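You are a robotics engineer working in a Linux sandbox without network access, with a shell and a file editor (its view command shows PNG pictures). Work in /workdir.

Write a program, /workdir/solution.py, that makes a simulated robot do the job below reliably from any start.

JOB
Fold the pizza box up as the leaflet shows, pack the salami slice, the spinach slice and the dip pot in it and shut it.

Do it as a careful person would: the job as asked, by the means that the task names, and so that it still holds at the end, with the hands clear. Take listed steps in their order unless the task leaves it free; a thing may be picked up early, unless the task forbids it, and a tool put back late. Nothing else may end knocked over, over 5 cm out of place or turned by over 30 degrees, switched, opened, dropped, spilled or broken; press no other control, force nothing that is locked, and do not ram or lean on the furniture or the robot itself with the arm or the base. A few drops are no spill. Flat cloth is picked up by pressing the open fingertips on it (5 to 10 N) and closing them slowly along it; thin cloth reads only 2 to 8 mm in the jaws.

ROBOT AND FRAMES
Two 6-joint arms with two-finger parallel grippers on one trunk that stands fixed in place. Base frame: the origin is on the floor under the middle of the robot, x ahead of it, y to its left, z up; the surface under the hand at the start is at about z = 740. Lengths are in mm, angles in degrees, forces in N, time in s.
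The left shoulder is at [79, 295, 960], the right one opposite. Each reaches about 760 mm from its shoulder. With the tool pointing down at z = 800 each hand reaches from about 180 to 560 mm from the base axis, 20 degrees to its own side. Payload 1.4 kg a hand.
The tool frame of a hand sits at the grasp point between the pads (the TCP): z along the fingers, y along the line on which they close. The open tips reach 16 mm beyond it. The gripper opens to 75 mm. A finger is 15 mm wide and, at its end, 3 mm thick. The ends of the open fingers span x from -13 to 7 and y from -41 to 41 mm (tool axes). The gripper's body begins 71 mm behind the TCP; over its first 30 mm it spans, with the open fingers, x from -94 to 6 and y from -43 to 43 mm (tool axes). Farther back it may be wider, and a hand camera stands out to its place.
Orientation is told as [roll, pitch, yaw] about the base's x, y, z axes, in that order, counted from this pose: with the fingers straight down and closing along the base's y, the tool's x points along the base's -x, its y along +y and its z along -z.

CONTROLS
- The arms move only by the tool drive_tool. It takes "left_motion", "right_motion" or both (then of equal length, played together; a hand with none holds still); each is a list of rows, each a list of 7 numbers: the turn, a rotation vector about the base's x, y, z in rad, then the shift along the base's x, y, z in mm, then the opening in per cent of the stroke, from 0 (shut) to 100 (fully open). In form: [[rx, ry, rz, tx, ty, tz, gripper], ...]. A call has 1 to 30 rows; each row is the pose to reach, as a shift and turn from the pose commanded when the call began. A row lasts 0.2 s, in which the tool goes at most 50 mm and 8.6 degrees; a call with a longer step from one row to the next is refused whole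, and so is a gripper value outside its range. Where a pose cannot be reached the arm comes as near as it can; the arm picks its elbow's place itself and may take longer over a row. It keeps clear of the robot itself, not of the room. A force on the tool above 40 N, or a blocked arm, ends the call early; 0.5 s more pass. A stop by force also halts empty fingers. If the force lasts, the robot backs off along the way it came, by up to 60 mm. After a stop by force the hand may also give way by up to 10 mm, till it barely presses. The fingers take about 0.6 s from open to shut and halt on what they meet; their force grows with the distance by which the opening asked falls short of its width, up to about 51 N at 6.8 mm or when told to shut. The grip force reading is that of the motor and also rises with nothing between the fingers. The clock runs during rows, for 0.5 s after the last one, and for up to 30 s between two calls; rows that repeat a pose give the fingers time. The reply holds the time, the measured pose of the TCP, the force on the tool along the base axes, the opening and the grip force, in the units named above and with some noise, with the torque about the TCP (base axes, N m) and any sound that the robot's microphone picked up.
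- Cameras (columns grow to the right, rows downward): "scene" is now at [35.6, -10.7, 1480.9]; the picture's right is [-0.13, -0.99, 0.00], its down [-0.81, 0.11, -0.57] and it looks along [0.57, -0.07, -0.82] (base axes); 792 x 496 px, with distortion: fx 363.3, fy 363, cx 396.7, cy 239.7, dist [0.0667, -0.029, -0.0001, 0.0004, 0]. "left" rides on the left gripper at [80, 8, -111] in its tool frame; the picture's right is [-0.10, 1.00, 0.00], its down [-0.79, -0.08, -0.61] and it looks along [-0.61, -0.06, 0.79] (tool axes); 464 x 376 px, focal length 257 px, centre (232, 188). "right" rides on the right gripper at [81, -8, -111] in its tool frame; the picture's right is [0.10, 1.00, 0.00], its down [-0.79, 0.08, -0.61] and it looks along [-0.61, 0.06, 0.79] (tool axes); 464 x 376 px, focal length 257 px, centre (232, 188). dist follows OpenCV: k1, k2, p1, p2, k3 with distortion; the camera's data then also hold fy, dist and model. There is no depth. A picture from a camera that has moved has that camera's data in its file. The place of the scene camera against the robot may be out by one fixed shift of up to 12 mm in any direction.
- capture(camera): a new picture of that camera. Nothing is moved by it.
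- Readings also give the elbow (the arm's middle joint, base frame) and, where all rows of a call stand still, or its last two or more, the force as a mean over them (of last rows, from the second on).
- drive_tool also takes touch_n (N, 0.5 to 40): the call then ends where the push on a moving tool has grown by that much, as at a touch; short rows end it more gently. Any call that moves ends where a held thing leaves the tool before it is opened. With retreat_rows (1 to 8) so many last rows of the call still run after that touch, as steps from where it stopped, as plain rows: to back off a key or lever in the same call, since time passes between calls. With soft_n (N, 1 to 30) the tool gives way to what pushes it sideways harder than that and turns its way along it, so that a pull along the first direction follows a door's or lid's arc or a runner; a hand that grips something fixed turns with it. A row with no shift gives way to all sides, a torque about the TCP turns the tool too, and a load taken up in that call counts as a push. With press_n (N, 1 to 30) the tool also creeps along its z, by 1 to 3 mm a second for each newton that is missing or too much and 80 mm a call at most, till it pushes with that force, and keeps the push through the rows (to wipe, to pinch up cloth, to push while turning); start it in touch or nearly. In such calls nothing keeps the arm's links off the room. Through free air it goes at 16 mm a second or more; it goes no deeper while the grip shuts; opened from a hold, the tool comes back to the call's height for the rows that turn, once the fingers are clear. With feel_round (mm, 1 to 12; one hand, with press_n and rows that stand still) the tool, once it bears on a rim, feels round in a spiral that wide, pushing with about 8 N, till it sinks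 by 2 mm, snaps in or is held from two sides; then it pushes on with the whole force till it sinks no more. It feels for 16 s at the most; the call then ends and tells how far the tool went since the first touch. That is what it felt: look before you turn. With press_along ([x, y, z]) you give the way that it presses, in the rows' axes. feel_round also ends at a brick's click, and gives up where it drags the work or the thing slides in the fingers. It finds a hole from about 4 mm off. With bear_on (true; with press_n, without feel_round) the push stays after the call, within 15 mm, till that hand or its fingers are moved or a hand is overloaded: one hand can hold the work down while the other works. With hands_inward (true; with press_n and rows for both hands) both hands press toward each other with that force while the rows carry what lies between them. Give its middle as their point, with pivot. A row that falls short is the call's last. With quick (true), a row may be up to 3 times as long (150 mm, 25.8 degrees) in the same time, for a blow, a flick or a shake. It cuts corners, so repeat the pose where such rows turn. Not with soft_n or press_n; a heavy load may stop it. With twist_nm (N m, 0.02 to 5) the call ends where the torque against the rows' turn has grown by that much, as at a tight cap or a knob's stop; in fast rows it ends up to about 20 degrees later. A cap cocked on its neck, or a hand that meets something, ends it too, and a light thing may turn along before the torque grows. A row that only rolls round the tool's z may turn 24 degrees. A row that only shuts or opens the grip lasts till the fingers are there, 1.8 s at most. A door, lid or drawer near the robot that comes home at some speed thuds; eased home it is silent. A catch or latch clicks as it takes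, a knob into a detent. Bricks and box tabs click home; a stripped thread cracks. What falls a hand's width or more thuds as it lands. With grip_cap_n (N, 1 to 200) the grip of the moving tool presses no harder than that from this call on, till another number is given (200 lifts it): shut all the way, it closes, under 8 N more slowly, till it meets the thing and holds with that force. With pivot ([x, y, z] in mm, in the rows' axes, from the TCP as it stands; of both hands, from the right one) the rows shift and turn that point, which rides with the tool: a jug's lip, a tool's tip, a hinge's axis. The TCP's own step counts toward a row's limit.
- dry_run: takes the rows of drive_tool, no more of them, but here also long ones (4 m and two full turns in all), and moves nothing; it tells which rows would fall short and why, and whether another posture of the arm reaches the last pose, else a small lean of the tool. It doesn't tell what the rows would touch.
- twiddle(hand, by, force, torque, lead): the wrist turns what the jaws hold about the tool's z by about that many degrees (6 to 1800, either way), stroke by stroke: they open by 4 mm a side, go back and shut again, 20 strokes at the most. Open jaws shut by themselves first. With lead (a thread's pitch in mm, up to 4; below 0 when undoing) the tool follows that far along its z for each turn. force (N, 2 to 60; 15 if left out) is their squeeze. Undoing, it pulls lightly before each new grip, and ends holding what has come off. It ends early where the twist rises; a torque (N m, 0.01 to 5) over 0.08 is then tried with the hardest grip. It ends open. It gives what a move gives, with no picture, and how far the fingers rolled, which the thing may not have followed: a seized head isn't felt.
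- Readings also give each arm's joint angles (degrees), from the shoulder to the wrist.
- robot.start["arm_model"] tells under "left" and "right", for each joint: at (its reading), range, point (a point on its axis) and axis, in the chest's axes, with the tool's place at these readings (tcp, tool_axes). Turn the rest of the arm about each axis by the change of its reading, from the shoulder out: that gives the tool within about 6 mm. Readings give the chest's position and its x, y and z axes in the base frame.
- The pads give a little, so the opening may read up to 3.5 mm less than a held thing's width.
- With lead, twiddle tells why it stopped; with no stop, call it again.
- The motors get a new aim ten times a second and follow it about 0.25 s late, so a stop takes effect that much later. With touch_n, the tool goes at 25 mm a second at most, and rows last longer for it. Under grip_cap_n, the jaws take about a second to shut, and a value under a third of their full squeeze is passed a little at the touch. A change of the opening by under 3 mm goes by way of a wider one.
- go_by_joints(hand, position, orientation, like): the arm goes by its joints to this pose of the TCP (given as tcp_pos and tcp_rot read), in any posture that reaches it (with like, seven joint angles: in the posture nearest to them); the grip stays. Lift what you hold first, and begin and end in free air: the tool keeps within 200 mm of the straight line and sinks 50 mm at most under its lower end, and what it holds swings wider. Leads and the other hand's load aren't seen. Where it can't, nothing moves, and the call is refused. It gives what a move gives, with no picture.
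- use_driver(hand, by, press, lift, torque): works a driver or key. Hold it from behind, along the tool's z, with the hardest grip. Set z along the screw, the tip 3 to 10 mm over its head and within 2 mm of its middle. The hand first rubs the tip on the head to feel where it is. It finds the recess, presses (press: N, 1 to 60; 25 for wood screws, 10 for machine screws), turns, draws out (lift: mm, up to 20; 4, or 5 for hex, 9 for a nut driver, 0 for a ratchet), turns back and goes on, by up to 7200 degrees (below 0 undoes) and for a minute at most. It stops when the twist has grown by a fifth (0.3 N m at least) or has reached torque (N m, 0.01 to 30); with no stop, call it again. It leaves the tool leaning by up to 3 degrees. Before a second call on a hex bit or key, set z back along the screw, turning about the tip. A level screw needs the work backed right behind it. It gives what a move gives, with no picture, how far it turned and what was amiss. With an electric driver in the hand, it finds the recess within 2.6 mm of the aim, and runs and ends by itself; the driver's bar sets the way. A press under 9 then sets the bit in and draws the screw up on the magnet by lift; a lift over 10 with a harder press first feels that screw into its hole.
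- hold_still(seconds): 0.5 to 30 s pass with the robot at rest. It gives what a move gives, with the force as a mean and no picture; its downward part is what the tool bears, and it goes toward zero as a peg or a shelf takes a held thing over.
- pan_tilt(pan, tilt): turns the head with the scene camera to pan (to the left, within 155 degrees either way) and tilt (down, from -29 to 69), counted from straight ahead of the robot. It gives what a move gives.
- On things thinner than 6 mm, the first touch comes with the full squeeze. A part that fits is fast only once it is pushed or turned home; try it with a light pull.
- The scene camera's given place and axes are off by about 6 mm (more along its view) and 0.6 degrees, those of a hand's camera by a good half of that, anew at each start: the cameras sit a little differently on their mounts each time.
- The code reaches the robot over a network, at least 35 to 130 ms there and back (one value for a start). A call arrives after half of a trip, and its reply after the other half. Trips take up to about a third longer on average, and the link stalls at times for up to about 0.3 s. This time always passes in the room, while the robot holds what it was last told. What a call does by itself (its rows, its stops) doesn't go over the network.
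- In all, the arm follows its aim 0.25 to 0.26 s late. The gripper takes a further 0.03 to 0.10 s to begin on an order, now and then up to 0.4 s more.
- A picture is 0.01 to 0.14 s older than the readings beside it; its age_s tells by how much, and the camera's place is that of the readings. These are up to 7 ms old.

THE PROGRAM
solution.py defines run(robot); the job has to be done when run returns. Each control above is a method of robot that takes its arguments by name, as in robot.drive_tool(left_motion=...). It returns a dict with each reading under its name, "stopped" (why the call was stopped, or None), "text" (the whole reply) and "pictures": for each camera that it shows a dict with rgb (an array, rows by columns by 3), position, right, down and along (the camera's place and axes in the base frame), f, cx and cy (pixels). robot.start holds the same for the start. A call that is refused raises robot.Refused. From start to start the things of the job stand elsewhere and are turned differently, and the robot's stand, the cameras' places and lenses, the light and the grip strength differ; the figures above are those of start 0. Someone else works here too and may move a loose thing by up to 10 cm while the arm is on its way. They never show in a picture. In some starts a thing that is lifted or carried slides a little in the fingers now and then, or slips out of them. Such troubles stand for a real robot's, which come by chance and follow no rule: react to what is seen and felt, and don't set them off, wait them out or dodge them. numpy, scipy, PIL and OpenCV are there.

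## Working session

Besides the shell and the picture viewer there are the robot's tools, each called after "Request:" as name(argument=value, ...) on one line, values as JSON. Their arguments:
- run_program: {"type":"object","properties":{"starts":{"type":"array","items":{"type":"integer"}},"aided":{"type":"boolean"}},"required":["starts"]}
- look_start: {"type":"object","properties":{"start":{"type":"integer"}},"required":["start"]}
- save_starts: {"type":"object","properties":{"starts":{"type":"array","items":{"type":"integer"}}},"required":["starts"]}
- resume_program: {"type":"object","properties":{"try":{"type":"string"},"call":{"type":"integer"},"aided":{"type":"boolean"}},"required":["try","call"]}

Start 0 reads:
clock: 0.0
left_tcp_pos: [327.4, 221.8, 951.4]
left_tcp_rot: [0.2, 0.0, 0.1]
left_wrist_force: [-0.5, -0.2, 0.5]
left_ft_torque: [0.01, -0.01, 0.0]
left_finger_gap: 74.9
left_gripper_force: 0.1
left_joint angles: [14.2, 11.0, 0.0, 99.0, 70.0, 90.2, 14.3]
left_elbow: [127.9, 283.1, 1218.9]
right_tcp_pos: [314.1, -113.3, 951.5]
right_tcp_rot: [-0.1, -0.1, 0.1]
right_wrist_force: [0.2, -0.2, -0.1]
right_ft_torque: [0.02, -0.04, -0.02]
right_finger_gap: 74.9
right_gripper_force: 0.1
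right_joint angles: [32.1, 17.7, 0.0, 90.6, 71.7, 90.1, 32.0]
right_elbow: [144.8, -247.0, 1212.0]
chest position: [-0.1, -0.2, 960.0]
chest axes: [[1.0, 0.0, 0.0], [0.0, 1.0, 0.0], [0.0, 0.0, 1.0]]
head pan, tilt: [-7.5, 55.0]
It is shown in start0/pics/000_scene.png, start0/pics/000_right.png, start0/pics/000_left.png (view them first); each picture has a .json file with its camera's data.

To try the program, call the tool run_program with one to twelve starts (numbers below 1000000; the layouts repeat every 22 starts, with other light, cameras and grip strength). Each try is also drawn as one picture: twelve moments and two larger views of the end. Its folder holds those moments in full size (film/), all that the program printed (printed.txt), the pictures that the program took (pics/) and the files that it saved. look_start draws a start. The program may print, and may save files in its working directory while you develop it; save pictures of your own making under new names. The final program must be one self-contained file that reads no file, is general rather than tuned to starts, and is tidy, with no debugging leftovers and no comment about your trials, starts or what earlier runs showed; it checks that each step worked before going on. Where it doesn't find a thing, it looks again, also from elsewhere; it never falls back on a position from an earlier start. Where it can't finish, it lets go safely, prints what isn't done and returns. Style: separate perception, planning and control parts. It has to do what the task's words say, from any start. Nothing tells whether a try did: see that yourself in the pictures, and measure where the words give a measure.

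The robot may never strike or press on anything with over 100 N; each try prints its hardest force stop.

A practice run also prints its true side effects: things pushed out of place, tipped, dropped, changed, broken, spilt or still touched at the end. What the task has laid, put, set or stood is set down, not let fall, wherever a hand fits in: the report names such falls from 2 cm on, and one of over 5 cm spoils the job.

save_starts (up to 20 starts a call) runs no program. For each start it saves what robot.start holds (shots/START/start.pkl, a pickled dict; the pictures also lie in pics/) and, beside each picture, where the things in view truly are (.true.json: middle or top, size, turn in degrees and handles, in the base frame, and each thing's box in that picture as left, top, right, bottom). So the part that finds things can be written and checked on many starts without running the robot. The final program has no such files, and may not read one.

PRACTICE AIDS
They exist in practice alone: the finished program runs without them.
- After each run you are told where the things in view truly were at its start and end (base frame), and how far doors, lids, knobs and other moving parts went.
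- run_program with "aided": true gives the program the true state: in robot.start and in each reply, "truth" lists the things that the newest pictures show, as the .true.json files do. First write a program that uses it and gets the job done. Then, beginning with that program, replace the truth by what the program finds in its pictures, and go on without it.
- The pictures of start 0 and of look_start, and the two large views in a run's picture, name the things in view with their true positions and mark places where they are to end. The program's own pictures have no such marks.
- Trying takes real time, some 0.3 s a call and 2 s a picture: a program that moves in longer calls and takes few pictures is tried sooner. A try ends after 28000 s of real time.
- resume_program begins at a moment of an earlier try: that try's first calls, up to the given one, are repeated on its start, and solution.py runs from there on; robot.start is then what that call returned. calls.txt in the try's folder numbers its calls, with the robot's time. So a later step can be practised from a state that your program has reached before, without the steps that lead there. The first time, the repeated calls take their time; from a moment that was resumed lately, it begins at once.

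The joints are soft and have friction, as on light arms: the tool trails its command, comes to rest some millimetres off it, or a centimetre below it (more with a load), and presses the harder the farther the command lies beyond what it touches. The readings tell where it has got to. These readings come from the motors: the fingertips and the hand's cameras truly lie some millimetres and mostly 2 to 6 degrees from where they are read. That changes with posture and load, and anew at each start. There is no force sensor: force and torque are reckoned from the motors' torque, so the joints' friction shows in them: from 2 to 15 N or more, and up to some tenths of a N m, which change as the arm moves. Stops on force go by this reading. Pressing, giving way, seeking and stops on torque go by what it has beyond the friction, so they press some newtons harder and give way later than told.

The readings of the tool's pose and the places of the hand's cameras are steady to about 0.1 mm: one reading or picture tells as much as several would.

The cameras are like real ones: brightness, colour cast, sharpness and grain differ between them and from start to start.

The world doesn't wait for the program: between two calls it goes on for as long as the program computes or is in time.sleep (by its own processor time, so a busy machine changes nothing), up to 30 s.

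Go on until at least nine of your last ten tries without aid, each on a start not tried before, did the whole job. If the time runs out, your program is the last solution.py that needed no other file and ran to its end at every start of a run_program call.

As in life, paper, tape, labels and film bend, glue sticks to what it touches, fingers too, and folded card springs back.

```bash
cd /workdir; ls -laR . | head -50; cat start0/pics/*.json; nproc; free -g; python3 -V
```

```text
.:
total 16
drwxr-xr-x  4 agent agent 4096 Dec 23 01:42 .
drwxr-xr-x 22 root  root  4096 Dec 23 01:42 ..
drwxr-xr-x  2 agent agent 4096 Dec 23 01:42 pics
drwxr-xr-x  3 agent agent 4096 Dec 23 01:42 start0

./pics:
total 8
drwxr-xr-x 2 agent agent 4096 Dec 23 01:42 .
drwxr-xr-x 4 agent agent 4096 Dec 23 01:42 ..

./start0:
total 12
drwxr-xr-x 3 agent agent 4096 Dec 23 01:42 .
drwxr-xr-x 4 agent agent 4096 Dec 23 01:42 ..
drwxr-xr-x 2 agent agent 4096 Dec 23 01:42 pics

./start0/pics:
total 1124
drwxr-xr-x 2 agent agent   4096 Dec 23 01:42 .
drwxr-xr-x 3 agent agent   4096 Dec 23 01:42 ..
-rw-r--r-- 1 agent agent    196 Jan  1  1970 000_left.json
-rw-r--r-- 1 agent agent 276679 Jan  1  1970 000_left.png
-rw-r--r-- 1 agent agent    197 Jan  1  1970 000_right.json
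-rw-r--r-- 1 agent agent 273317 Jan  1  1970 000_right.png
-rw-r--r-- 1 agent agent    271 Jan  1  1970 000_scene.json
-rw-r--r-- 1 agent agent 575420 Jan  1  1970 000_scene.png
{"position": [246.9, 228.4, 1061.6], "right": [0.0967, 0.9953, 0.0035], "down": [0.7866, -0.0786, 0.6125], "along": [0.6099, -0.0565, -0.7905], "f": 257.3, "cx": 232.0, "cy": 188.0, "age_s": 0.04}{"position": [233.6, -120.7, 1062.2], "right": [-0.0987, 0.9951, -0.0024], "down": [0.7854, 0.0794, 0.614], "along": [0.6112, 0.0587, -0.7894], "f": 257.3, "cx": 232.0, "cy": 188.0, "age_s": 0.019}{"position": [35.6, -10.7, 1480.9], "right": [-0.13, -0.9915, 0.0], "down": [-0.8127, 0.1066, -0.5729], "along": [0.568, -0.0745, -0.8196], "f": 363.3, "cx": 396.7, "cy": 239.7, "fy": 363.0, "dist": [0.0667, -0.029, -0.0001, 0.0004, 0], "model": "radial", "age_s": 0.032}2
               total        used        free      shared  buff/cache   available
Mem:               3           0           3           0           0           3
Swap:              0           0           0
Python 3.13.15
```

View /workdir/start0/pics/000_scene.png

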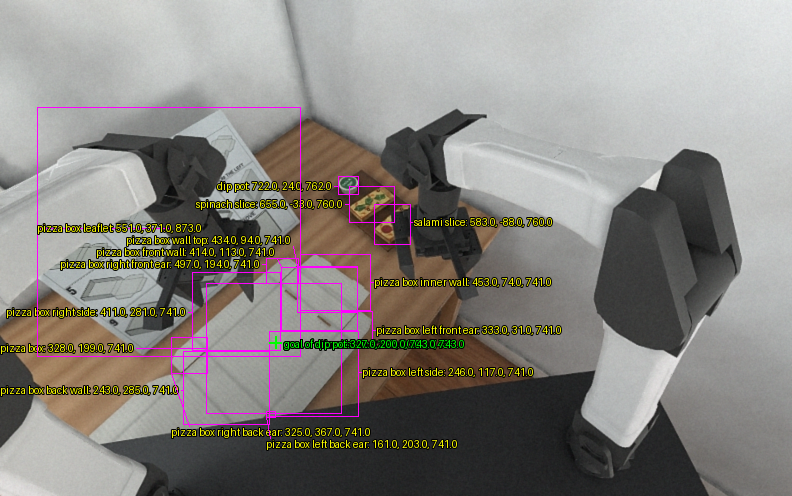

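View /workdir/start0/pics/000_right.png

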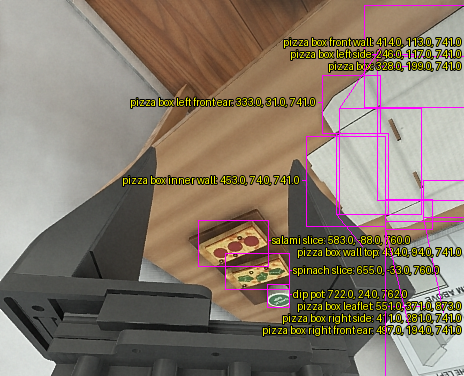

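View /workdir/start0/pics/000_left.png

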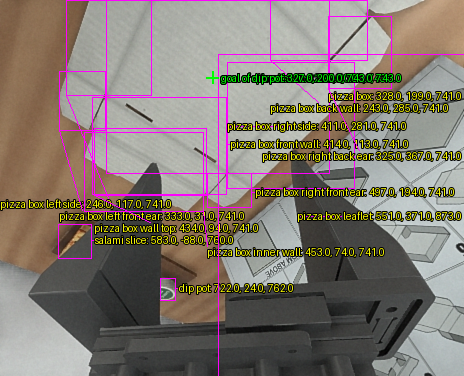

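Request:
save_starts(starts=[0,1,2,3,4,5,6,7,8,9,10,11,12,13,14,15,16,17,18,19])

```text
shots/0: start.pkl, pics/000_scene.true.json, pics/000_right.true.json, pics/000_left.true.json
shots/1: start.pkl, pics/000_scene.true.json, pics/000_right.true.json, pics/000_left.true.json
shots/2: start.pkl, pics/000_scene.true.json, pics/000_right.true.json, pics/000_left.true.json
shots/3: start.pkl, pics/000_scene.true.json, pics/000_right.true.json, pics/000_left.true.json
shots/4: start.pkl, pics/000_scene.true.json, pics/000_right.true.json, pics/000_left.true.json
shots/5: start.pkl, pics/000_scene.true.json, pics/000_right.true.json, pics/000_left.true.json
shots/6: start.pkl, pics/000_scene.true.json, pics/000_right.true.json, pics/000_left.true.json
shots/7: start.pkl, pics/000_scene.true.json, pics/000_right.true.json, pics/000_left.true.json
shots/8: start.pkl, pics/000_scene.true.json, pics/000_right.true.json, pics/000_left.true.json
shots/9: start.pkl, pics/000_scene.true.json, pics/000_right.true.json, pics/000_left.true.json
shots/10: start.pkl, pics/000_scene.true.json, pics/000_right.true.json, pics/000_left.true.json
shots/11: start.pkl, pics/000_scene.true.json, pics/000_right.true.json, pics/000_left.true.json
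shots/12: start.pkl, pics/000_scene.true.json, pics/000_right.true.json, pics/000_left.true.json
shots/13: start.pkl, pics/000_scene.true.json, pics/000_right.true.json, pics/000_left.true.json
shots/14: start.pkl, pics/000_scene.true.json, pics/000_right.true.json, pics/000_left.true.json
shots/15: start.pkl, pics/000_scene.true.json, pics/000_right.true.json, pics/000_left.true.json
shots/16: start.pkl, pics/000_scene.true.json, pics/000_right.true.json, pics/000_left.true.json
shots/17: start.pkl, pics/000_scene.true.json, pics/000_right.true.json, pics/000_left.true.json
shots/18: start.pkl, pics/000_scene.true.json, pics/000_right.true.json, pics/000_left.true.json
shots/19: start.pkl, pics/000_scene.true.json, pics/000_right.true.json, pics/000_left.true.json
```

Request:
save_starts(starts=[20,21])

```text
shots/20: start.pkl, pics/000_scene.true.json, pics/000_right.true.json, pics/000_left.true.json
shots/21: start.pkl, pics/000_scene.true.json, pics/000_right.true.json, pics/000_left.true.json
```

```bash
cd /workdir; cat shots/0/pics/000_scene.true.json; echo; python3 -c "
import pickle
d=pickle.load(open('shots/0/start.pkl','rb'))
for k,v in d.items():
    if k!='pictures': print(k,v)
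print({k:(v if k!='rgb' else v.shape) for k,v in d['pictures']['scene'].items()})
"; pip list 2>/dev/null
```

```text
{"time_s": 0.0, "things": [{"name": "pizza box", "centre": [328.0, 199.0, 741.0], "size": [183.0, 193.0, 3.0], "yaw": 45.0, "tilt": 0, "foot_top_z": [740.0, 743.0], "box": [206, 283, 341, 413]}, {"name": "salami slice", "centre": [583.0, -88.0, 760.0], "size": [112.0, 50.0, 20.0], "yaw": -50.0, "tilt": 0, "foot_top_z": [750.0, 770.0], "box": [374, 204, 410, 244]}, {"name": "pizza box inside", "top": [327.0, 200.0, 743.0], "size": [156.0, 156.0], "yaw": 45.0}, {"name": "spinach slice", "centre": [655.0, -33.0, 760.0], "size": [112.0, 50.0, 20.0], "yaw": -56.0, "tilt": 0, "foot_top_z": [750.0, 770.0], "box": [349, 186, 394, 222]}, {"name": "dip pot", "centre": [722.0, 24.0, 762.0], "size": [51.0, 51.0, 24.0], "yaw": -43.0, "tilt": 0, "foot_top_z": [750.0, 774.0], "box": [338, 176, 358, 194]}, {"name": "pizza box right side", "centre": [411.0, 281.0, 741.0], "moves": "turns", "axis": [0.71, -0.71, 0.0], "pivot": [393.0, 264.0, 741.0], "now": 0.0, "shut_open": [90.0, 0.0], "box": [192, 272, 280, 350]}, {"name": "pizza box back wall", "centre": [243.0, 285.0, 741.0], "moves": "turns", "axis": [0.71, 0.71, 0.0], "pivot": [260.0, 268.0, 741.0], "now": -0.0, "shut_open": [90.0, 0.0], "box": [183, 351, 269, 424]}, {"name": "pizza box left side", "centre": [246.0, 117.0, 741.0], "moves": "turns", "axis": [-0.71, 0.71, 0.0], "pivot": [264.0, 135.0, 741.0], "now": 0.0, "shut_open": [90.0, 0.0], "box": [269, 331, 358, 416]}, {"name": "pizza box front wall", "centre": [414.0, 113.0, 741.0], "moves": "turns", "axis": [-0.71, -0.71, 0.0], "pivot": [397.0, 131.0, 741.0], "now": -0.0, "shut_open": [90.0, 0.0], "box": [281, 267, 357, 330]}, {"name": "pizza box right back ear",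 "centre": [325.0, 367.0, 741.0], "handles": [[308.0, 378.0, 741.0]], "moves": "turns", "axis": [0.71, 0.71, 0.0], "pivot": [345.0, 348.0, 741.0], "now": 0.0, "shut_open": [90.0, 0.0], "box": [171, 337, 207, 373]}, {"name": "pizza box left front ear", "centre": [333.0, 31.0, 741.0], "handles": [[356.0, 21.0, 741.0]], "moves": "turns", "axis": [-0.71, -0.71, 0.0], "pivot": [311.0, 51.0, 741.0], "now": -0.0, "shut_open": [90.0, 0.0], "box": [341, 311, 372, 344]}, {"name": "pizza box left back ear", "centre": [161.0, 203.0, 741.0], "handles": [[153.0, 225.0, 741.0]], "moves": "turns", "axis": [0.71, 0.71, 0.0], "pivot": [180.0, 183.0, 741.0], "now": 0.0, "shut_open": [90.0, 0.0], "box": [266, 411, 275, 417]}, {"name": "pizza box wall top", "centre": [434.0, 94.0, 741.0], "moves": "turns", "axis": [-0.71, -0.71, 0.0], "pivot": [431.0, 96.0, 741.0], "now": -0.0, "shut_open": [90.0, 0.0], "box": [297, 266, 357, 312]}, {"name": "pizza box right front ear", "centre": [497.0, 194.0, 741.0], "handles": [[510.0, 175.0, 741.0]], "moves": "turns", "axis": [-0.71, -0.71, 0.0], "pivot": [477.0, 216.0, 741.0], "now": -0.0, "shut_open": [90.0, 0.0], "box": [266, 258, 298, 283]}, {"name": "pizza box inner wall", "centre": [453.0, 74.0, 741.0], "handles": [[464.0, 63.0, 741.0]], "moves": "turns", "axis": [-0.71, -0.71, 0.0], "pivot": [436.0, 91.0, 741.0], "now": 0.0, "shut_open": [90.0, 0.0], "box": [300, 254, 370, 310]}, {"name": "pizza box leaflet", "centre": [551.0, 371.0, 873.0], "size": [420.0, 193.0, 265.0], "yaw": -45.0, "tilt": 0, "foot_top_z": [740.0, 1005.0], "box": [37, 107, 300, 356]}]}
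stopped None
text clock: 0.0
left_tcp_pos: [327.4, 221.8, 951.4]
left_tcp_rot: [0.2, 0.0, 0.1]
left_wrist_force: [-0.5, -0.2, 0.5]
left_ft_torque: [0.01, -0.01, 0.0]
left_finger_gap: 74.9
left_gripper_force: 0.1
left_joint angles: [14.2, 11.0, 0.0, 99.0, 70.0, 90.2, 14.3]
left_elbow: [127.9, 283.1, 1218.9]
right_tcp_pos: [314.1, -113.3, 951.5]
right_tcp_rot: [-0.1, -0.1, 0.1]
right_wrist_force: [0.2, -0.2, -0.1]
right_ft_torque: [0.02, -0.04, -0.02]
right_finger_gap: 74.9
right_gripper_force: 0.1
right_joint angles: [32.1, 17.7, 0.0, 90.6, 71.7, 90.1, 32.0]
right_elbow: [144.8, -247.0, 1212.0]
chest position: [-0.1, -0.2, 960.0]
chest axes: [[1.0, 0.0, 0.0], [0.0, 1.0, 0.0], [0.0, 0.0, 1.0]]
head pan, tilt: [-7.5, 55.0]
clock 0.0
left_tcp_pos [327.4, 221.8, 951.4]
left_tcp_rot [0.2, 0.0, 0.1]
left_wrist_force [-0.5, -0.2, 0.5]
left_ft_torque [0.01, -0.01, 0.0]
left_finger_gap 74.9
left_gripper_force 0.1
left_joint angles [14.2, 11.0, 0.0, 99.0, 70.0, 90.2, 14.3]
left_elbow [127.9, 283.1, 1218.9]
right_tcp_pos [314.1, -113.3, 951.5]
right_tcp_rot [-0.1, -0.1, 0.1]
right_wrist_force [0.2, -0.2, -0.1]
right_ft_torque [0.02, -0.04, -0.02]
right_finger_gap 74.9
right_gripper_force 0.1
right_joint angles [32.1, 17.7, 0.0, 90.6, 71.7, 90.1, 32.0]
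right_elbow [144.8, -247.0, 1212.0]
chest position [-0.1, -0.2, 960.0]
chest axes [[1.0, 0.0, 0.0], [0.0, 1.0, 0.0], [0.0, 0.0, 1.0]]
head pan, tilt [-7.5, 55.0]
arm_model {'left': {'at': [14.22, 11.02, 0.0, 99.0, 70.01, 90.24, 14.31], 'range': [[-148.0, 173.0], [-88.0, 118.0], [0.0, 0.0], [2.0, 175.0], [-88.0, 88.0], [2.0, 178.0], [-118.0, 118.0]], 'point': [[60.0, 300.0, -40.9], [79.4, 295.1, 0.0], [79.4, 295.1, 0.0], [128.3, 282.7, 259.1], [371.3, 221.1, 231.7], [409.6, 211.4, 157.6], [371.3, 221.3, 122.4]], 'axis': [[0.0, 0.0, -1.0], [0.2456, 0.9694, 0.0], [0.0, 0.0, 0.0], [0.2456, 0.9694, 0.0], [0.2456, 0.9694, 0.0], [0.9694, -0.2456, -0.0004], [-0.0006, -0.0042, 1.0]], 'slides': [False, False, False, False, False, False, False], 'tcp': [327.4, 221.8, -8.7], 'tool_axes': [[-1.0, -0.0016, -0.0006], [-0.0016, 1.0, 0.0042], [0.0006, 0.0042, -1.0]]}, 'right': {'at': [32.13, 17.67, 0.0, 90.55, 71.72, 90.14, 32.02], 'range': [[-148.0, 173.0], [-88.0, 118.0], [0.0, 0.0], [2.0, 175.0], [-88.0, 88.0], [2.0, 178.0], [-118.0, 118.0]], 'point': [[60.0, -300.0, -40.9], [76.9, -289.3, 0.0], [76.9, -289.3, 0.0], [144.8, -246.7, 251.5], [357.7, -113.0, 231.9], [391.3, -92.0, 158.0], [357.9, -113.0, 122.6]], 'axis': [[0.0, 0.0, 1.0], [-0.5318, 0.8469, 0.0], [0.0, 0.0, 0.0], [-0.5318, 0.8469, 0.0], [-0.5318, 0.8469, 0.0], [-0.8469, -0.5318, -0.001], [0.0021, -0.0016, -1.0]], 'slides': [False, False, False, False, False, False, False], 'tcp': [314.2, -113.3, -8.5], 'tool_axes': [[-1.0, -0.0019, -0.0021], [-0.0019, 1.0, -0.0016], [0.0021, -0.0016, -1.0]]}}
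{'position': array([  35.6,  -10.7, 1480.9]), 'right': array([-0.13  , -0.9915,  0.    ]), 'down': array([-0.8127,  0.1066, -0.5729]), 'along': array([ 0.568 , -0.0745, -0.8196]), 'f': 363.3, 'cx': 396.7, 'cy': 239.7, 'fy': 363.0, 'dist': array([ 0.0667, -0.029 , -0.0001,  0.0004,  0.    ]), 'model': 'radial', 'age_s': 0.032, 'rgb': (496, 792, 3)}
```

```bash
cd /workdir; python3 -c "
from PIL import Image, ImageDraw
W,H=528,330
for k,rng in enumerate([range(0,12),range(12,22)]):
    im=Image.new('RGB',(W*3,H*4))
    for j,i in enumerate(rng):
        a=Image.open(f'shots/{i}/pics/000_scene.png').resize((W,H))
        ImageDraw.Draw(a).text((5,5),str(i),fill='red')
        im.paste(a,(W*(j%3),H*(j//3)))
    im.save(f'/tmp/m{k}.png')
"
```

```text
(no output)
```

View /tmp/m0.png

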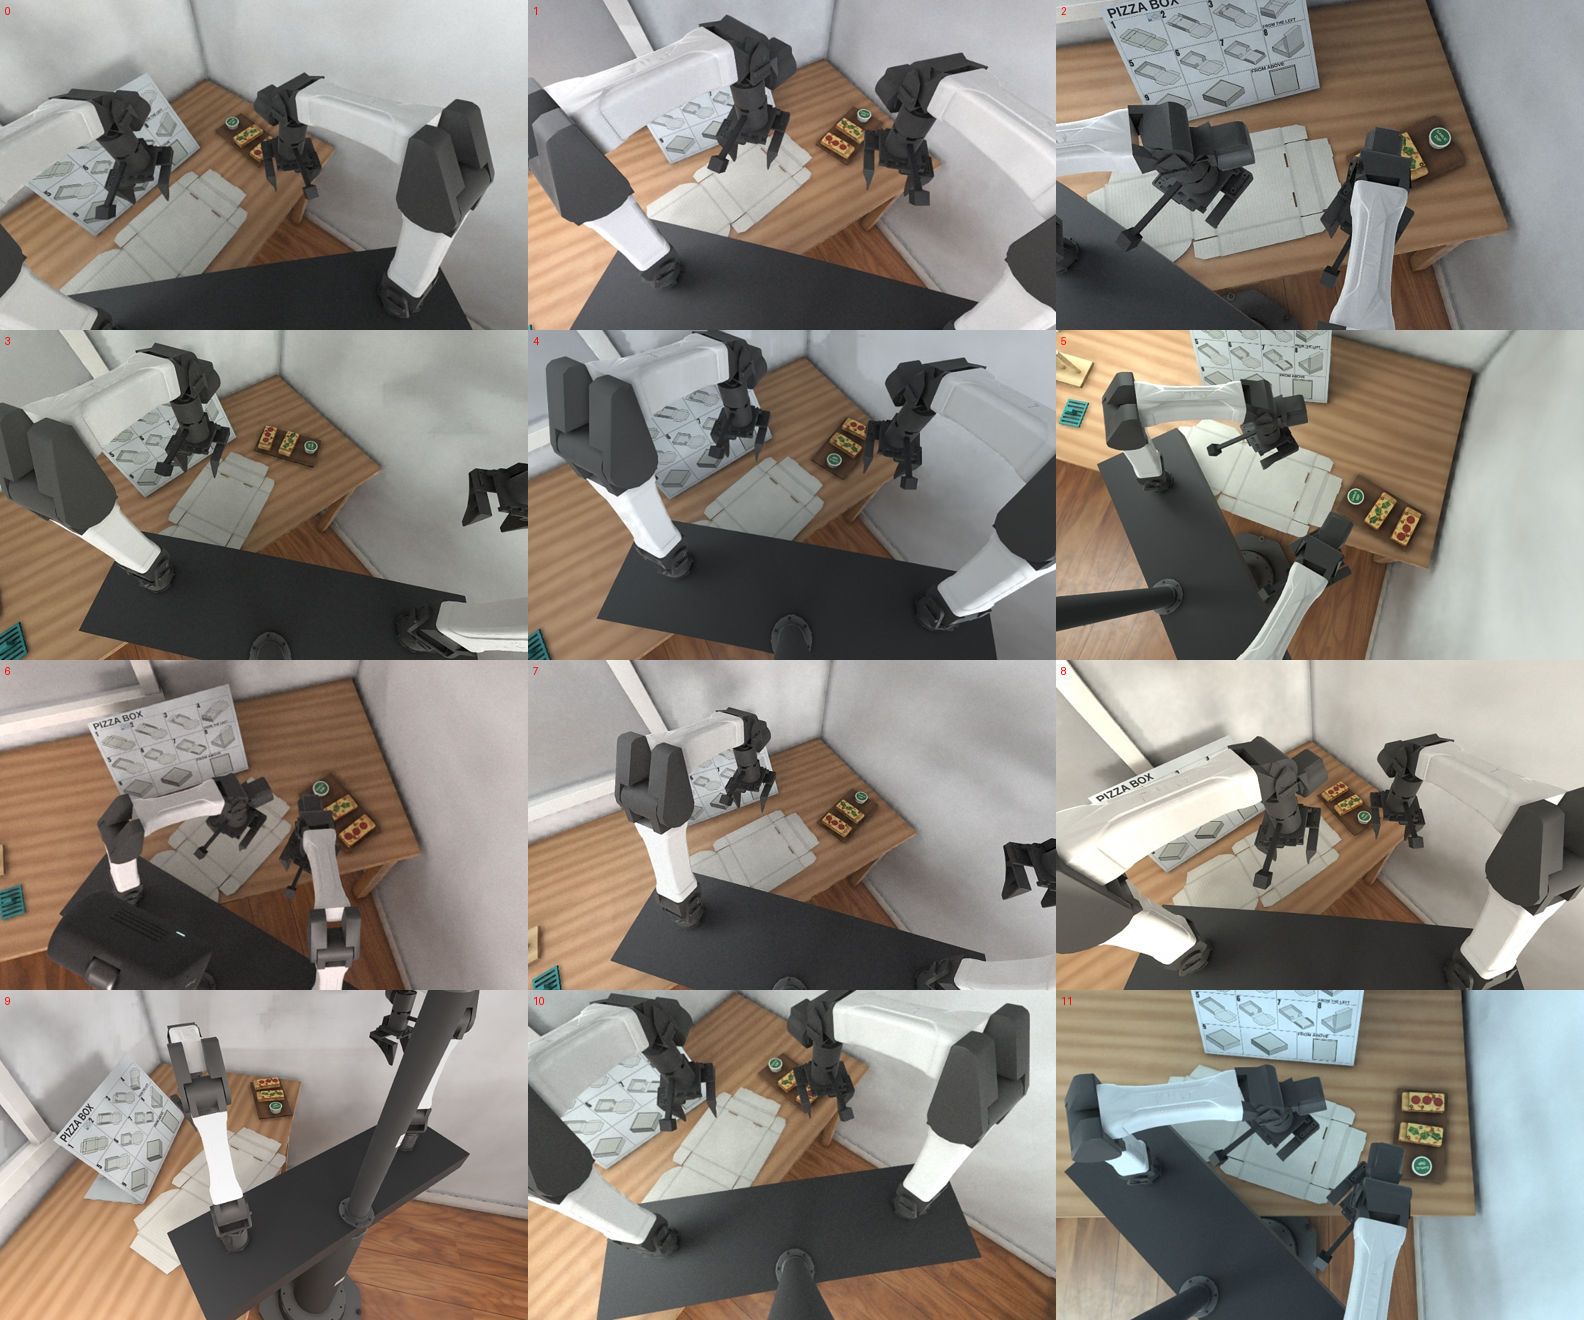

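```bash
cd /workdir; python3 -c "
import json,pickle,numpy as np
names=set()
for i in range(22):
    T={}
    for c in ['scene','left','right']:
        for t in json.load(open(f'shots/{i}/pics/000_{c}.true.json'))['things']: T[t['name']]=t
    names|=set(T)
    d=pickle.load(open(f'shots/{i}/start.pkl','rb'))
    f=lambda n:(list(map(int,T[n]['centre'])),int(T[n]['yaw'])) if n in T else None
    print(i,'box',f('pizza box'),T['pizza box']['size'],'sal',f('salami slice'),'spi',f('spinach slice'),'dip',f('dip pot'),'leaf',f('pizza box leaflet'))
    print('    cam',d['pictures']['scene']['position'],d['pictures']['scene']['f'],d.get('head pan, tilt'),d['left_tcp_pos'],d['right_tcp_pos'],d['chest position'])
print(names)
"
```

```text
0 box ([328, 199, 741], 45) [183.0, 193.0, 3.0] sal ([583, -88, 760], -50) spi ([655, -33, 760], -56) dip ([722, 24, 762], -43) leaf ([551, 371, 873], -45)
    cam [  35.6  -10.7 1480.9] 363.3 [-7.5, 55.0] [327.4, 221.8, 951.4] [314.1, -113.3, 951.5] [-0.1, -0.2, 960.0]
1 box ([401, 229, 741], 56) [183.0, 193.0, 3.0] sal ([579, -32, 760], -115) spi ([659, -73, 760], -121) dip ([739, -110, 762], -108) leaf None
    cam [  30.9   18.5 1477.5] 370.5 [13.5, 57.5] [293.7, 159.2, 1021.6] [308.7, -128.0, 995.8] [0.1, 0.1, 960.0]
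2 box ([393, 113, 741], 47) [183.0, 193.0, 3.0] sal ([577, -106, 760], -117) spi ([655, -151, 760], -123) dip ([734, -191, 762], -110) leaf None
    cam [ 197.7 -205.3 1756.9] 679.0 None [258.3, 90.6, 999.5] [362.1, -157.2, 951.0] [0.2, -0.1, 960.0]
3 box ([352, 240, 741], 75) [183.0, 193.0, 3.0] sal ([653, 136, 760], 174) spi ([639, 47, 760], 168) dip ([631, -41, 762], -179) leaf None
    cam [  26.2   14.5 1472.3] 337.3 [11.4, 61.4] [307.9, 247.1, 992.3] [293.8, -412.5, 984.6] [-0.3, 0.0, 960.1]
4 box ([282, 148, 741], 56) [183.0, 193.0, 3.0] sal ([652, -135, 760], 66) spi ([572, -94, 760], 60) dip ([491, -59, 762], 73) leaf ([475, 394, 873], -42)
    cam [  22.3   12.2 1468.7] 345.1 [10.2, 64.3] [342.4, 197.7, 952.1] [356.5, -165.0, 951.3] [-0.1, -0.0, 959.9]
5 box ([345, 177, 741], 41) [183.0, 193.0, 3.0] sal ([637, -143, 760], 32) spi ([593, -65, 760], 26) dip ([545, 9, 762], 39) leaf None
    cam [ 326.3 -141.1 1823.4] 517.9 None [337.0, 203.4, 951.1] [311.9, -115.3, 951.6] [-0.1, 0.1, 960.0]
6 box ([380, 190, 741], 80) [183.0, 193.0, 3.0] sal ([590, -153, 760], -20) spi ([626, -70, 760], -26) dip ([657, 13, 762], -13) leaf None
    cam [  23.7 -178.5 2102.6] 679.0 None [308.1, 127.4, 951.9] [323.6, -79.3, 950.9] [0.1, -0.0, 960.0]
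7 box ([326, 204, 741], 47) [183.0, 193.0, 3.0] sal ([503, -44, 760], -115) spi ([582, -86, 760], -121) dip ([662, -124, 762], -108) leaf ([548, 453, 873], -49)
    cam [  31.5   20.7 1478.6] 319.2 [14.9, 56.7] [375.2, 238.1, 951.1] [270.5, -448.4, 989.0] [0.1, -0.2, 959.9]
8 box ([391, 165, 741], 40) [183.0, 193.0, 3.0] sal ([681, -9, 760], 133) spi ([612, -67, 760], 127) dip ([547, -127, 762], 140) leaf None
    cam [  34.8    5.5 1479.6] 326.8 [3.9, 56.0] [253.3, 100.9, 1011.1] [359.5, -161.7, 951.1] [0.1, -0.0, 960.1]
9 box ([342, 168, 741], 25) [183.0, 193.0, 3.0] sal ([680, -197, 760], 70) spi ([597, -162, 760], 64) dip ([514, -132, 762], 77) leaf ([589, 397, 873], -40)
    cam [-267.   422.7 1554.1] 456.3 None [382.2, 204.9, 951.2] [261.7, -460.0, 1009.5] [-0.0, 0.2, 960.1]
10 box ([363, 156, 741], 55) [183.0, 193.0, 3.0] sal ([501, -143, 760], -49) spi ([572, -88, 760], -55) dip ([638, -30, 762], -42) leaf None
    cam [  15.7   -9.2 1463.5] 345.6 [-8.5, 68.8] [344.5, 190.7, 951.4] [308.6, -125.8, 951.4] [0.2, -0.0, 960.0]
11 box ([355, 139, 741], 27) [183.0, 193.0, 3.0] sal ([687, -49, 760], 132) spi ([617, -105, 760], 126) dip ([552, -165, 762], 139) leaf None
    cam [ 275.4  -66.9 1792. ] 586.6 None [307.9, 123.6, 979.5] [311.4, -117.6, 986.6] [0.0, -0.1, 959.9]
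12 box ([349, 164, 741], 65) [183.0, 193.0, 3.0] sal ([712, -8, 760], 137) spi ([648, -70, 760], 131) dip ([588, -135, 762], 144) leaf None
    cam [ 210.3  -14.8 1801.3] 631.6 None [290.4, 164.2, 1013.0] [309.4, -123.9, 1004.8] [-0.1, 0.0, 960.0]
13 box ([392, 114, 741], 71) [183.0, 193.0, 3.0] sal ([686, 10, 760], 171) spi ([668, -78, 760], 165) dip ([654, -165, 762], 178) leaf None
    cam [ 281.5 -223.1 1800.7] 668.6 None [299.8, 146.8, 1008.5] [266.3, -454.4, 1018.6] [0.1, -0.0, 960.2]
14 box ([397, 80, 741], 58) [183.0, 193.0, 3.0] sal ([682, -104, 760], -2) spi ([690, -14, 760], -8) dip ([693, 74, 762], 5) leaf None
    cam [-403.   404.4 1801.4] 679.0 None [284.1, 174.7, 1026.3] [322.1, -87.6, 951.6] [0.0, -0.0, 959.8]
15 box ([322, 103, 741], 24) [183.0, 193.0, 3.0] sal ([590, -319, 760], 62) spi ([513, -273, 760], 56) dip ([435, -232, 762], 69) leaf None
    cam [  14.    85.8 1822.2] 546.8 None [265.6, 59.7, 983.9] [312.3, -241.6, 986.1] [-0.0, -0.1, 960.0]
16 box ([396, 28, 741], 29) [183.0, 193.0, 3.0] sal ([472, -278, 760], -94) spi ([561, -289, 760], -100) dip ([649, -295, 762], -87) leaf None
    cam [ 329.2  723.6 1514.6] 525.5 None [270.2, 39.7, 975.5] [335.9, -275.1, 986.5] [0.0, -0.1, 960.1]
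17 box ([423, 220, 741], 47) [183.0, 193.0, 3.0] sal ([692, 52, 760], 157) spi ([653, -29, 760], 151) dip ([618, -110, 762], 164) leaf None
    cam [ 404.6 -342.  2122.6] 679.0 None [334.2, 212.1, 951.6] [286.6, -424.6, 980.5] [-0.3, -0.1, 960.0]
18 box ([308, 70, 741], 48) [183.0, 193.0, 3.0] sal ([654, -290, 760], 38) spi ([602, -216, 760], 32) dip ([547, -148, 762], 45) leaf None
    cam [ 403.3 -414.8 1767.2] 425.0 None [269.8, 43.9, 952.0] [232.7, -492.1, 1011.9] [0.0, -0.1, 960.1]
19 box ([356, 25, 741], 39) [183.0, 193.0, 3.0] sal ([658, -64, 760], 166) spi ([631, -150, 760], 160) dip ([610, -236, 762], 173) leaf None
    cam [ 351.6 -256.6 1754.7] 467.9 None [263.2, 68.6, 1008.6] [356.7, -240.9, 973.9] [-0.1, 0.1, 960.0]
20 box ([429, 125, 741], 64) [183.0, 193.0, 3.0] sal ([699, -28, 760], 158) spi ([660, -110, 760], 152) dip ([626, -191, 762], 165) leaf None
    cam [ 405.1 -278.1 1720.2] 475.5 None [356.9, 172.0, 951.9] [354.2, -173.9, 951.3] [-0.1, 0.1, 960.1]
21 box ([349, 197, 741], 59) [183.0, 193.0, 3.0] sal ([548, 4, 760], -121) spi ([623, -46, 760], -127) dip ([699, -91, 762], -114) leaf None
    cam [ 321.  -107.1 1838. ] 636.5 None [328.7, 219.2, 951.6] [283.8, -428.3, 948.6] [0.1, -0.0, 960.0]
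{'pizza box right back ear', 'pizza box inside', 'pizza box left back ear', 'pizza box lid', 'dip pot', 'pizza box right lid wing', 'pizza box left front ear', 'pizza box front wall', 'pizza box left lid wing', 'salami slice', 'pizza box right side', 'pizza box left side', 'pizza box wall top', 'dark wooden board', 'pizza box back wall', 'pizza box inner wall', 'pizza box leaflet', 'spinach slice', 'pizza box', 'pizza box right front ear'}
```

```bash
cd /workdir; python3 -c "
import json
for i in [2,9,16]:
  T={}
  for c in ['scene','left','right']:
    for t in json.load(open(f'shots/{i}/pics/000_{c}.true.json'))['things']: T[t['name']]=t
  import numpy as np
  b=T['pizza box'];a=np.radians(b['yaw']);R=np.array([[np.cos(a),np.sin(a)],[-np.sin(a),np.cos(a)]])
  L=lambda p:np.round(R@(np.array(p[:2])-b['centre'][:2])).tolist()
  if i==16:
   for n,t in T.items():
    if 'pivot' in t: print(n,'c',L(t['centre']),'piv',L(t['pivot']),'ax',np.round(R@t['axis'][:2],1),[L(h) for h in t.get('handles',[])],t['shut_open'])
    else: print(t)
  print(T.get('dark wooden board'))
"
python3 -c "
from PIL import Image
a=Image.open('shots/2/pics/000_scene.png').crop((60,0,420,190)).resize((1440,760),Image.LANCZOS);a.save('/tmp/a.png')"
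```

```text
None
None
{'name': 'pizza box', 'centre': [396.0, 28.0, 741.0], 'size': [183.0, 193.0, 3.0], 'yaw': 29.0, 'tilt': 0, 'foot_top_z': [740.0, 743.0], 'box': [364, 63, 464, 198]}
{'name': 'salami slice', 'centre': [472.0, -278.0, 760.0], 'size': [112.0, 50.0, 20.0], 'yaw': -94.0, 'tilt': 0, 'foot_top_z': [750.0, 770.0], 'box': [194, 148, 270, 188]}
{'name': 'pizza box inside', 'top': [395.0, 30.0, 743.0], 'size': [156.0, 156.0], 'yaw': 29.0}
{'name': 'spinach slice', 'centre': [561.0, -289.0, 760.0], 'size': [112.0, 50.0, 20.0], 'yaw': -100.0, 'tilt': 0, 'foot_top_z': [750.0, 770.0], 'box': [188, 191, 256, 229]}
{'name': 'dip pot', 'centre': [649.0, -295.0, 762.0], 'size': [51.0, 51.0, 24.0], 'yaw': -87.0, 'tilt': 0, 'foot_top_z': [750.0, 774.0], 'box': [203, 233, 230, 257]}
pizza box left back ear c [-117.0, 121.0] piv [-117.0, 94.0] ax [1. 0.] [[-107.0, 142.0]] [90.0, 0.0]
pizza box left side c [-116.0, 0.0] piv [-91.0, 0.0] ax [-0.  1.] [] [90.0, 0.0]
pizza box back wall c [-1.0, 122.0] piv [0.0, 97.0] ax [1. 0.] [] [90.0, 0.0]
pizza box left front ear c [-116.0, -122.0] piv [-117.0, -93.0] ax [-1. -0.] [[-106.0, -145.0]] [90.0, 0.0]
pizza box left lid wing c [-107.0, 241.0] piv [-88.0, 237.0] ax [-0.  1.] [[-121.0, 252.0]] [90.0, 0.0]
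pizza box lid c [-1.0, 237.0] piv [-1.0, 145.0] ax [1. 0.] [] [90.0, 0.0]
pizza box front wall c [0.0, -121.0] piv [0.0, -96.0] ax [-1. -0.] [] [90.0, 0.0]
pizza box inner wall c [1.0, -176.0] piv [0.0, -152.0] ax [-1. -0.] [[-0.0, -192.0]] [90.0, 0.0]
pizza box right back ear c [115.0, 121.0] piv [116.0, 94.0] ax [1. 0.] [[111.0, 142.0]] [90.0, 0.0]
pizza box wall top c [-0.0, -149.0] piv [-0.0, -145.0] ax [-1. -0.] [] [90.0, 0.0]
{'name': 'dark wooden board', 'centre': [558.0, -288.0, 745.0], 'size': [140.0, 250.0, 10.0], 'yaw': -97.0, 'tilt': 0, 'foot_top_z': [740.0, 750.0], 'box': [180, 134, 280, 254]}
{'name': 'dark wooden board', 'centre': [558.0, -288.0, 745.0], 'size': [140.0, 250.0, 10.0], 'yaw': -97.0, 'tilt': 0, 'foot_top_z': [740.0, 750.0], 'box': [180, 134, 280, 254]}
```

View /tmp/a.png

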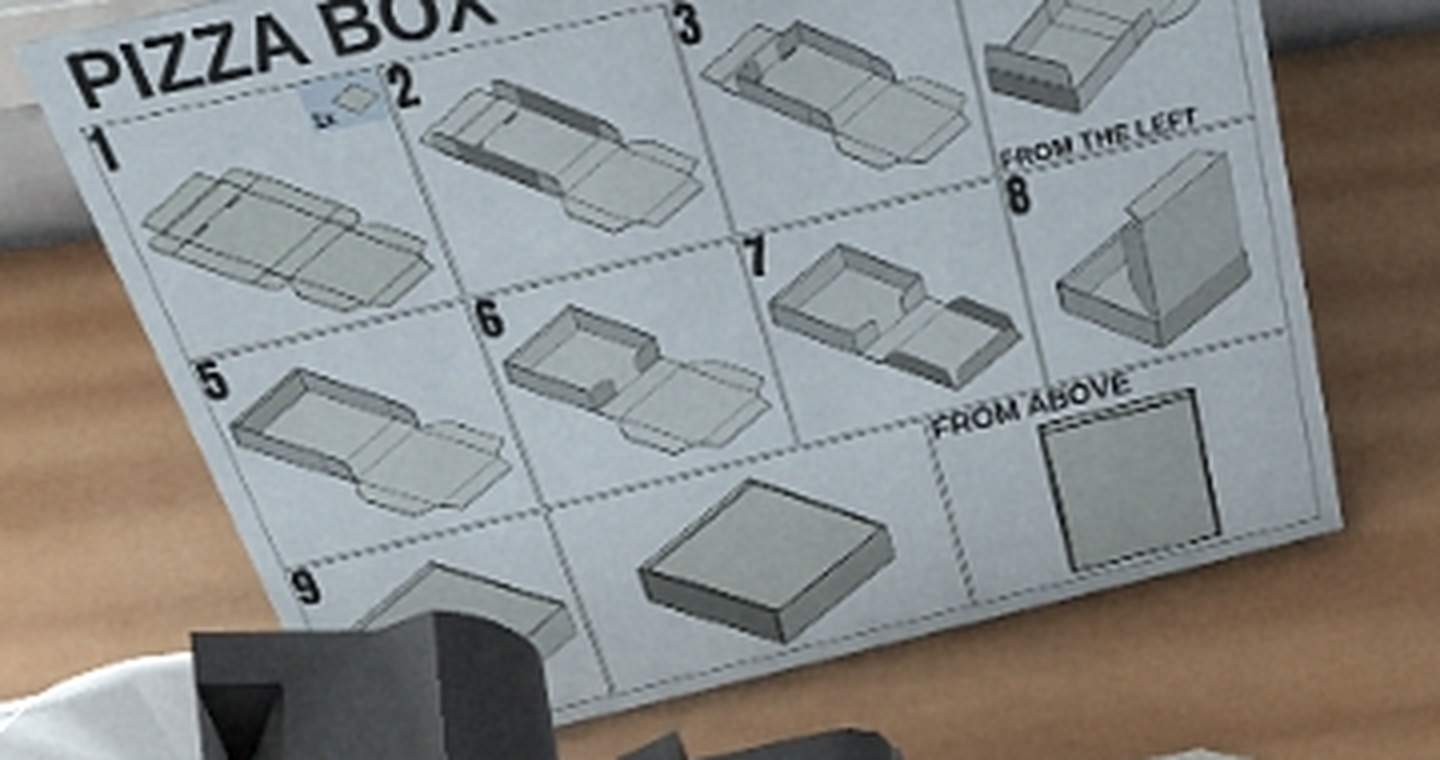

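View /tmp/m1.png

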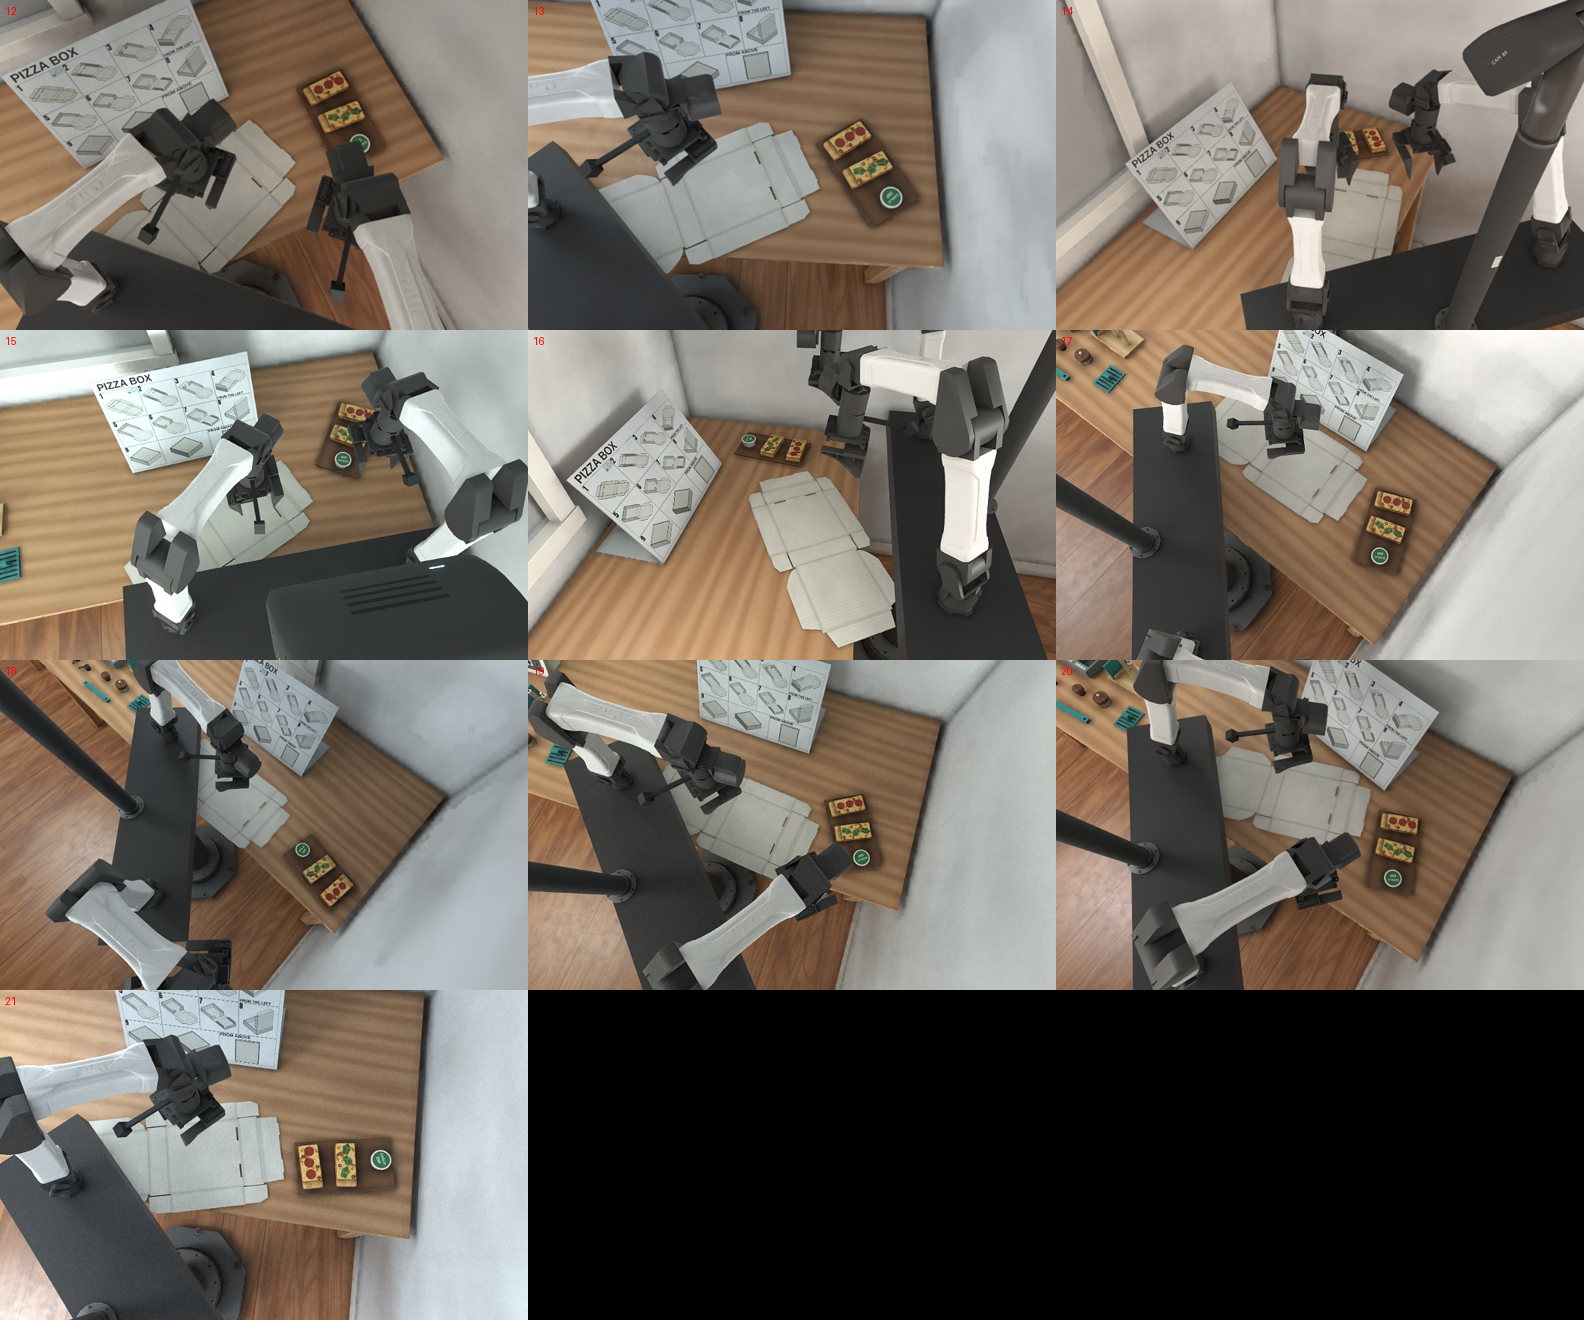

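```bash
mkdir -p /workdir/dev && cd /workdir && python3 -c "
import importlib,pkgutil
print([m.name for m in pkgutil.iter_modules() if 'site-packages' in str(m.module_finder)])
import cv2,scipy,numpy;print(cv2.__version__,scipy.__version__,numpy.__version__)"; which gcc g++ cc
cat > solution.py <<'E'
import numpy as np, time, pickle, os, sys
from scipy.spatial.transform import Rotation as Ro
R0=np.diag([-1.,1,-1])
def Rt(rpy): return Ro.from_euler('xyz',rpy,degrees=True).as_matrix()@R0
def run(robot):
    s=robot.start
    print(os.getcwd(), [k for k in dir(robot) if not k.startswith('_')])
    cmd={h:(np.array(s[h+'_tcp_pos']),Rt(s[h+'_tcp_rot'])) for h in('left','right')}
    def go(h,p,rpy,g=100):
        p0,r0=cmd[h];p=np.array(p,float);r=Rt(rpy)
        rv=Ro.from_matrix(r@r0.T).as_rotvec()
        n=int(max(np.linalg.norm(p-p0)/35,np.degrees(np.linalg.norm(rv))/7))+1
        t=time.time()
        o=robot.drive_tool(**{h+'_motion':[[*(rv*k/n),*((p-p0)*k/n),g] for k in range(1,n+1)]})
        cmd[h]=(p,r)
        print(h,p,rpy,'->',o[h+'_tcp_pos'],o[h+'_tcp_rot'],o['stopped'],list(o['pictures']),round(time.time()-t,2))
        return o
    o=go('right',[300,-400,1000],[0,0,0]);print(o['text']);print(o.keys());print(o.get('truth'))
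    go('left',[380,190,900],[0,30,0]);o=robot.capture(camera='left');print(o['text']);print(o['truth'])
    go('left',[460,380,1000],[0,-15,45]);robot.capture(camera='left')
    go('left',[100,600,1050],[0,0,80]);robot.capture(camera='scene')
    print(robot.dry_run(left_motion=[[0,0,0,0,0,100,100],[0,0,0,900,0,100,100]])['text'])
E
```

```text
['OpenGL', 'PIL', 'absl', 'etils', 'fsspec', 'glfw', 'importlib_resources', 'mujoco', 'numpy', 'scipy', 'typing_extensions', 'zipp']
4.12.0 1.16.1 2.3.5which: no gcc in (/usr/local/sbin:/usr/local/bin:/usr/sbin:/usr/bin:/sbin:/bin)
which: no g++ in (/usr/local/sbin:/usr/local/bin:/usr/sbin:/usr/bin:/sbin:/bin)
which: no cc in (/usr/local/sbin:/usr/local/bin:/usr/sbin:/usr/bin:/sbin:/bin)
```

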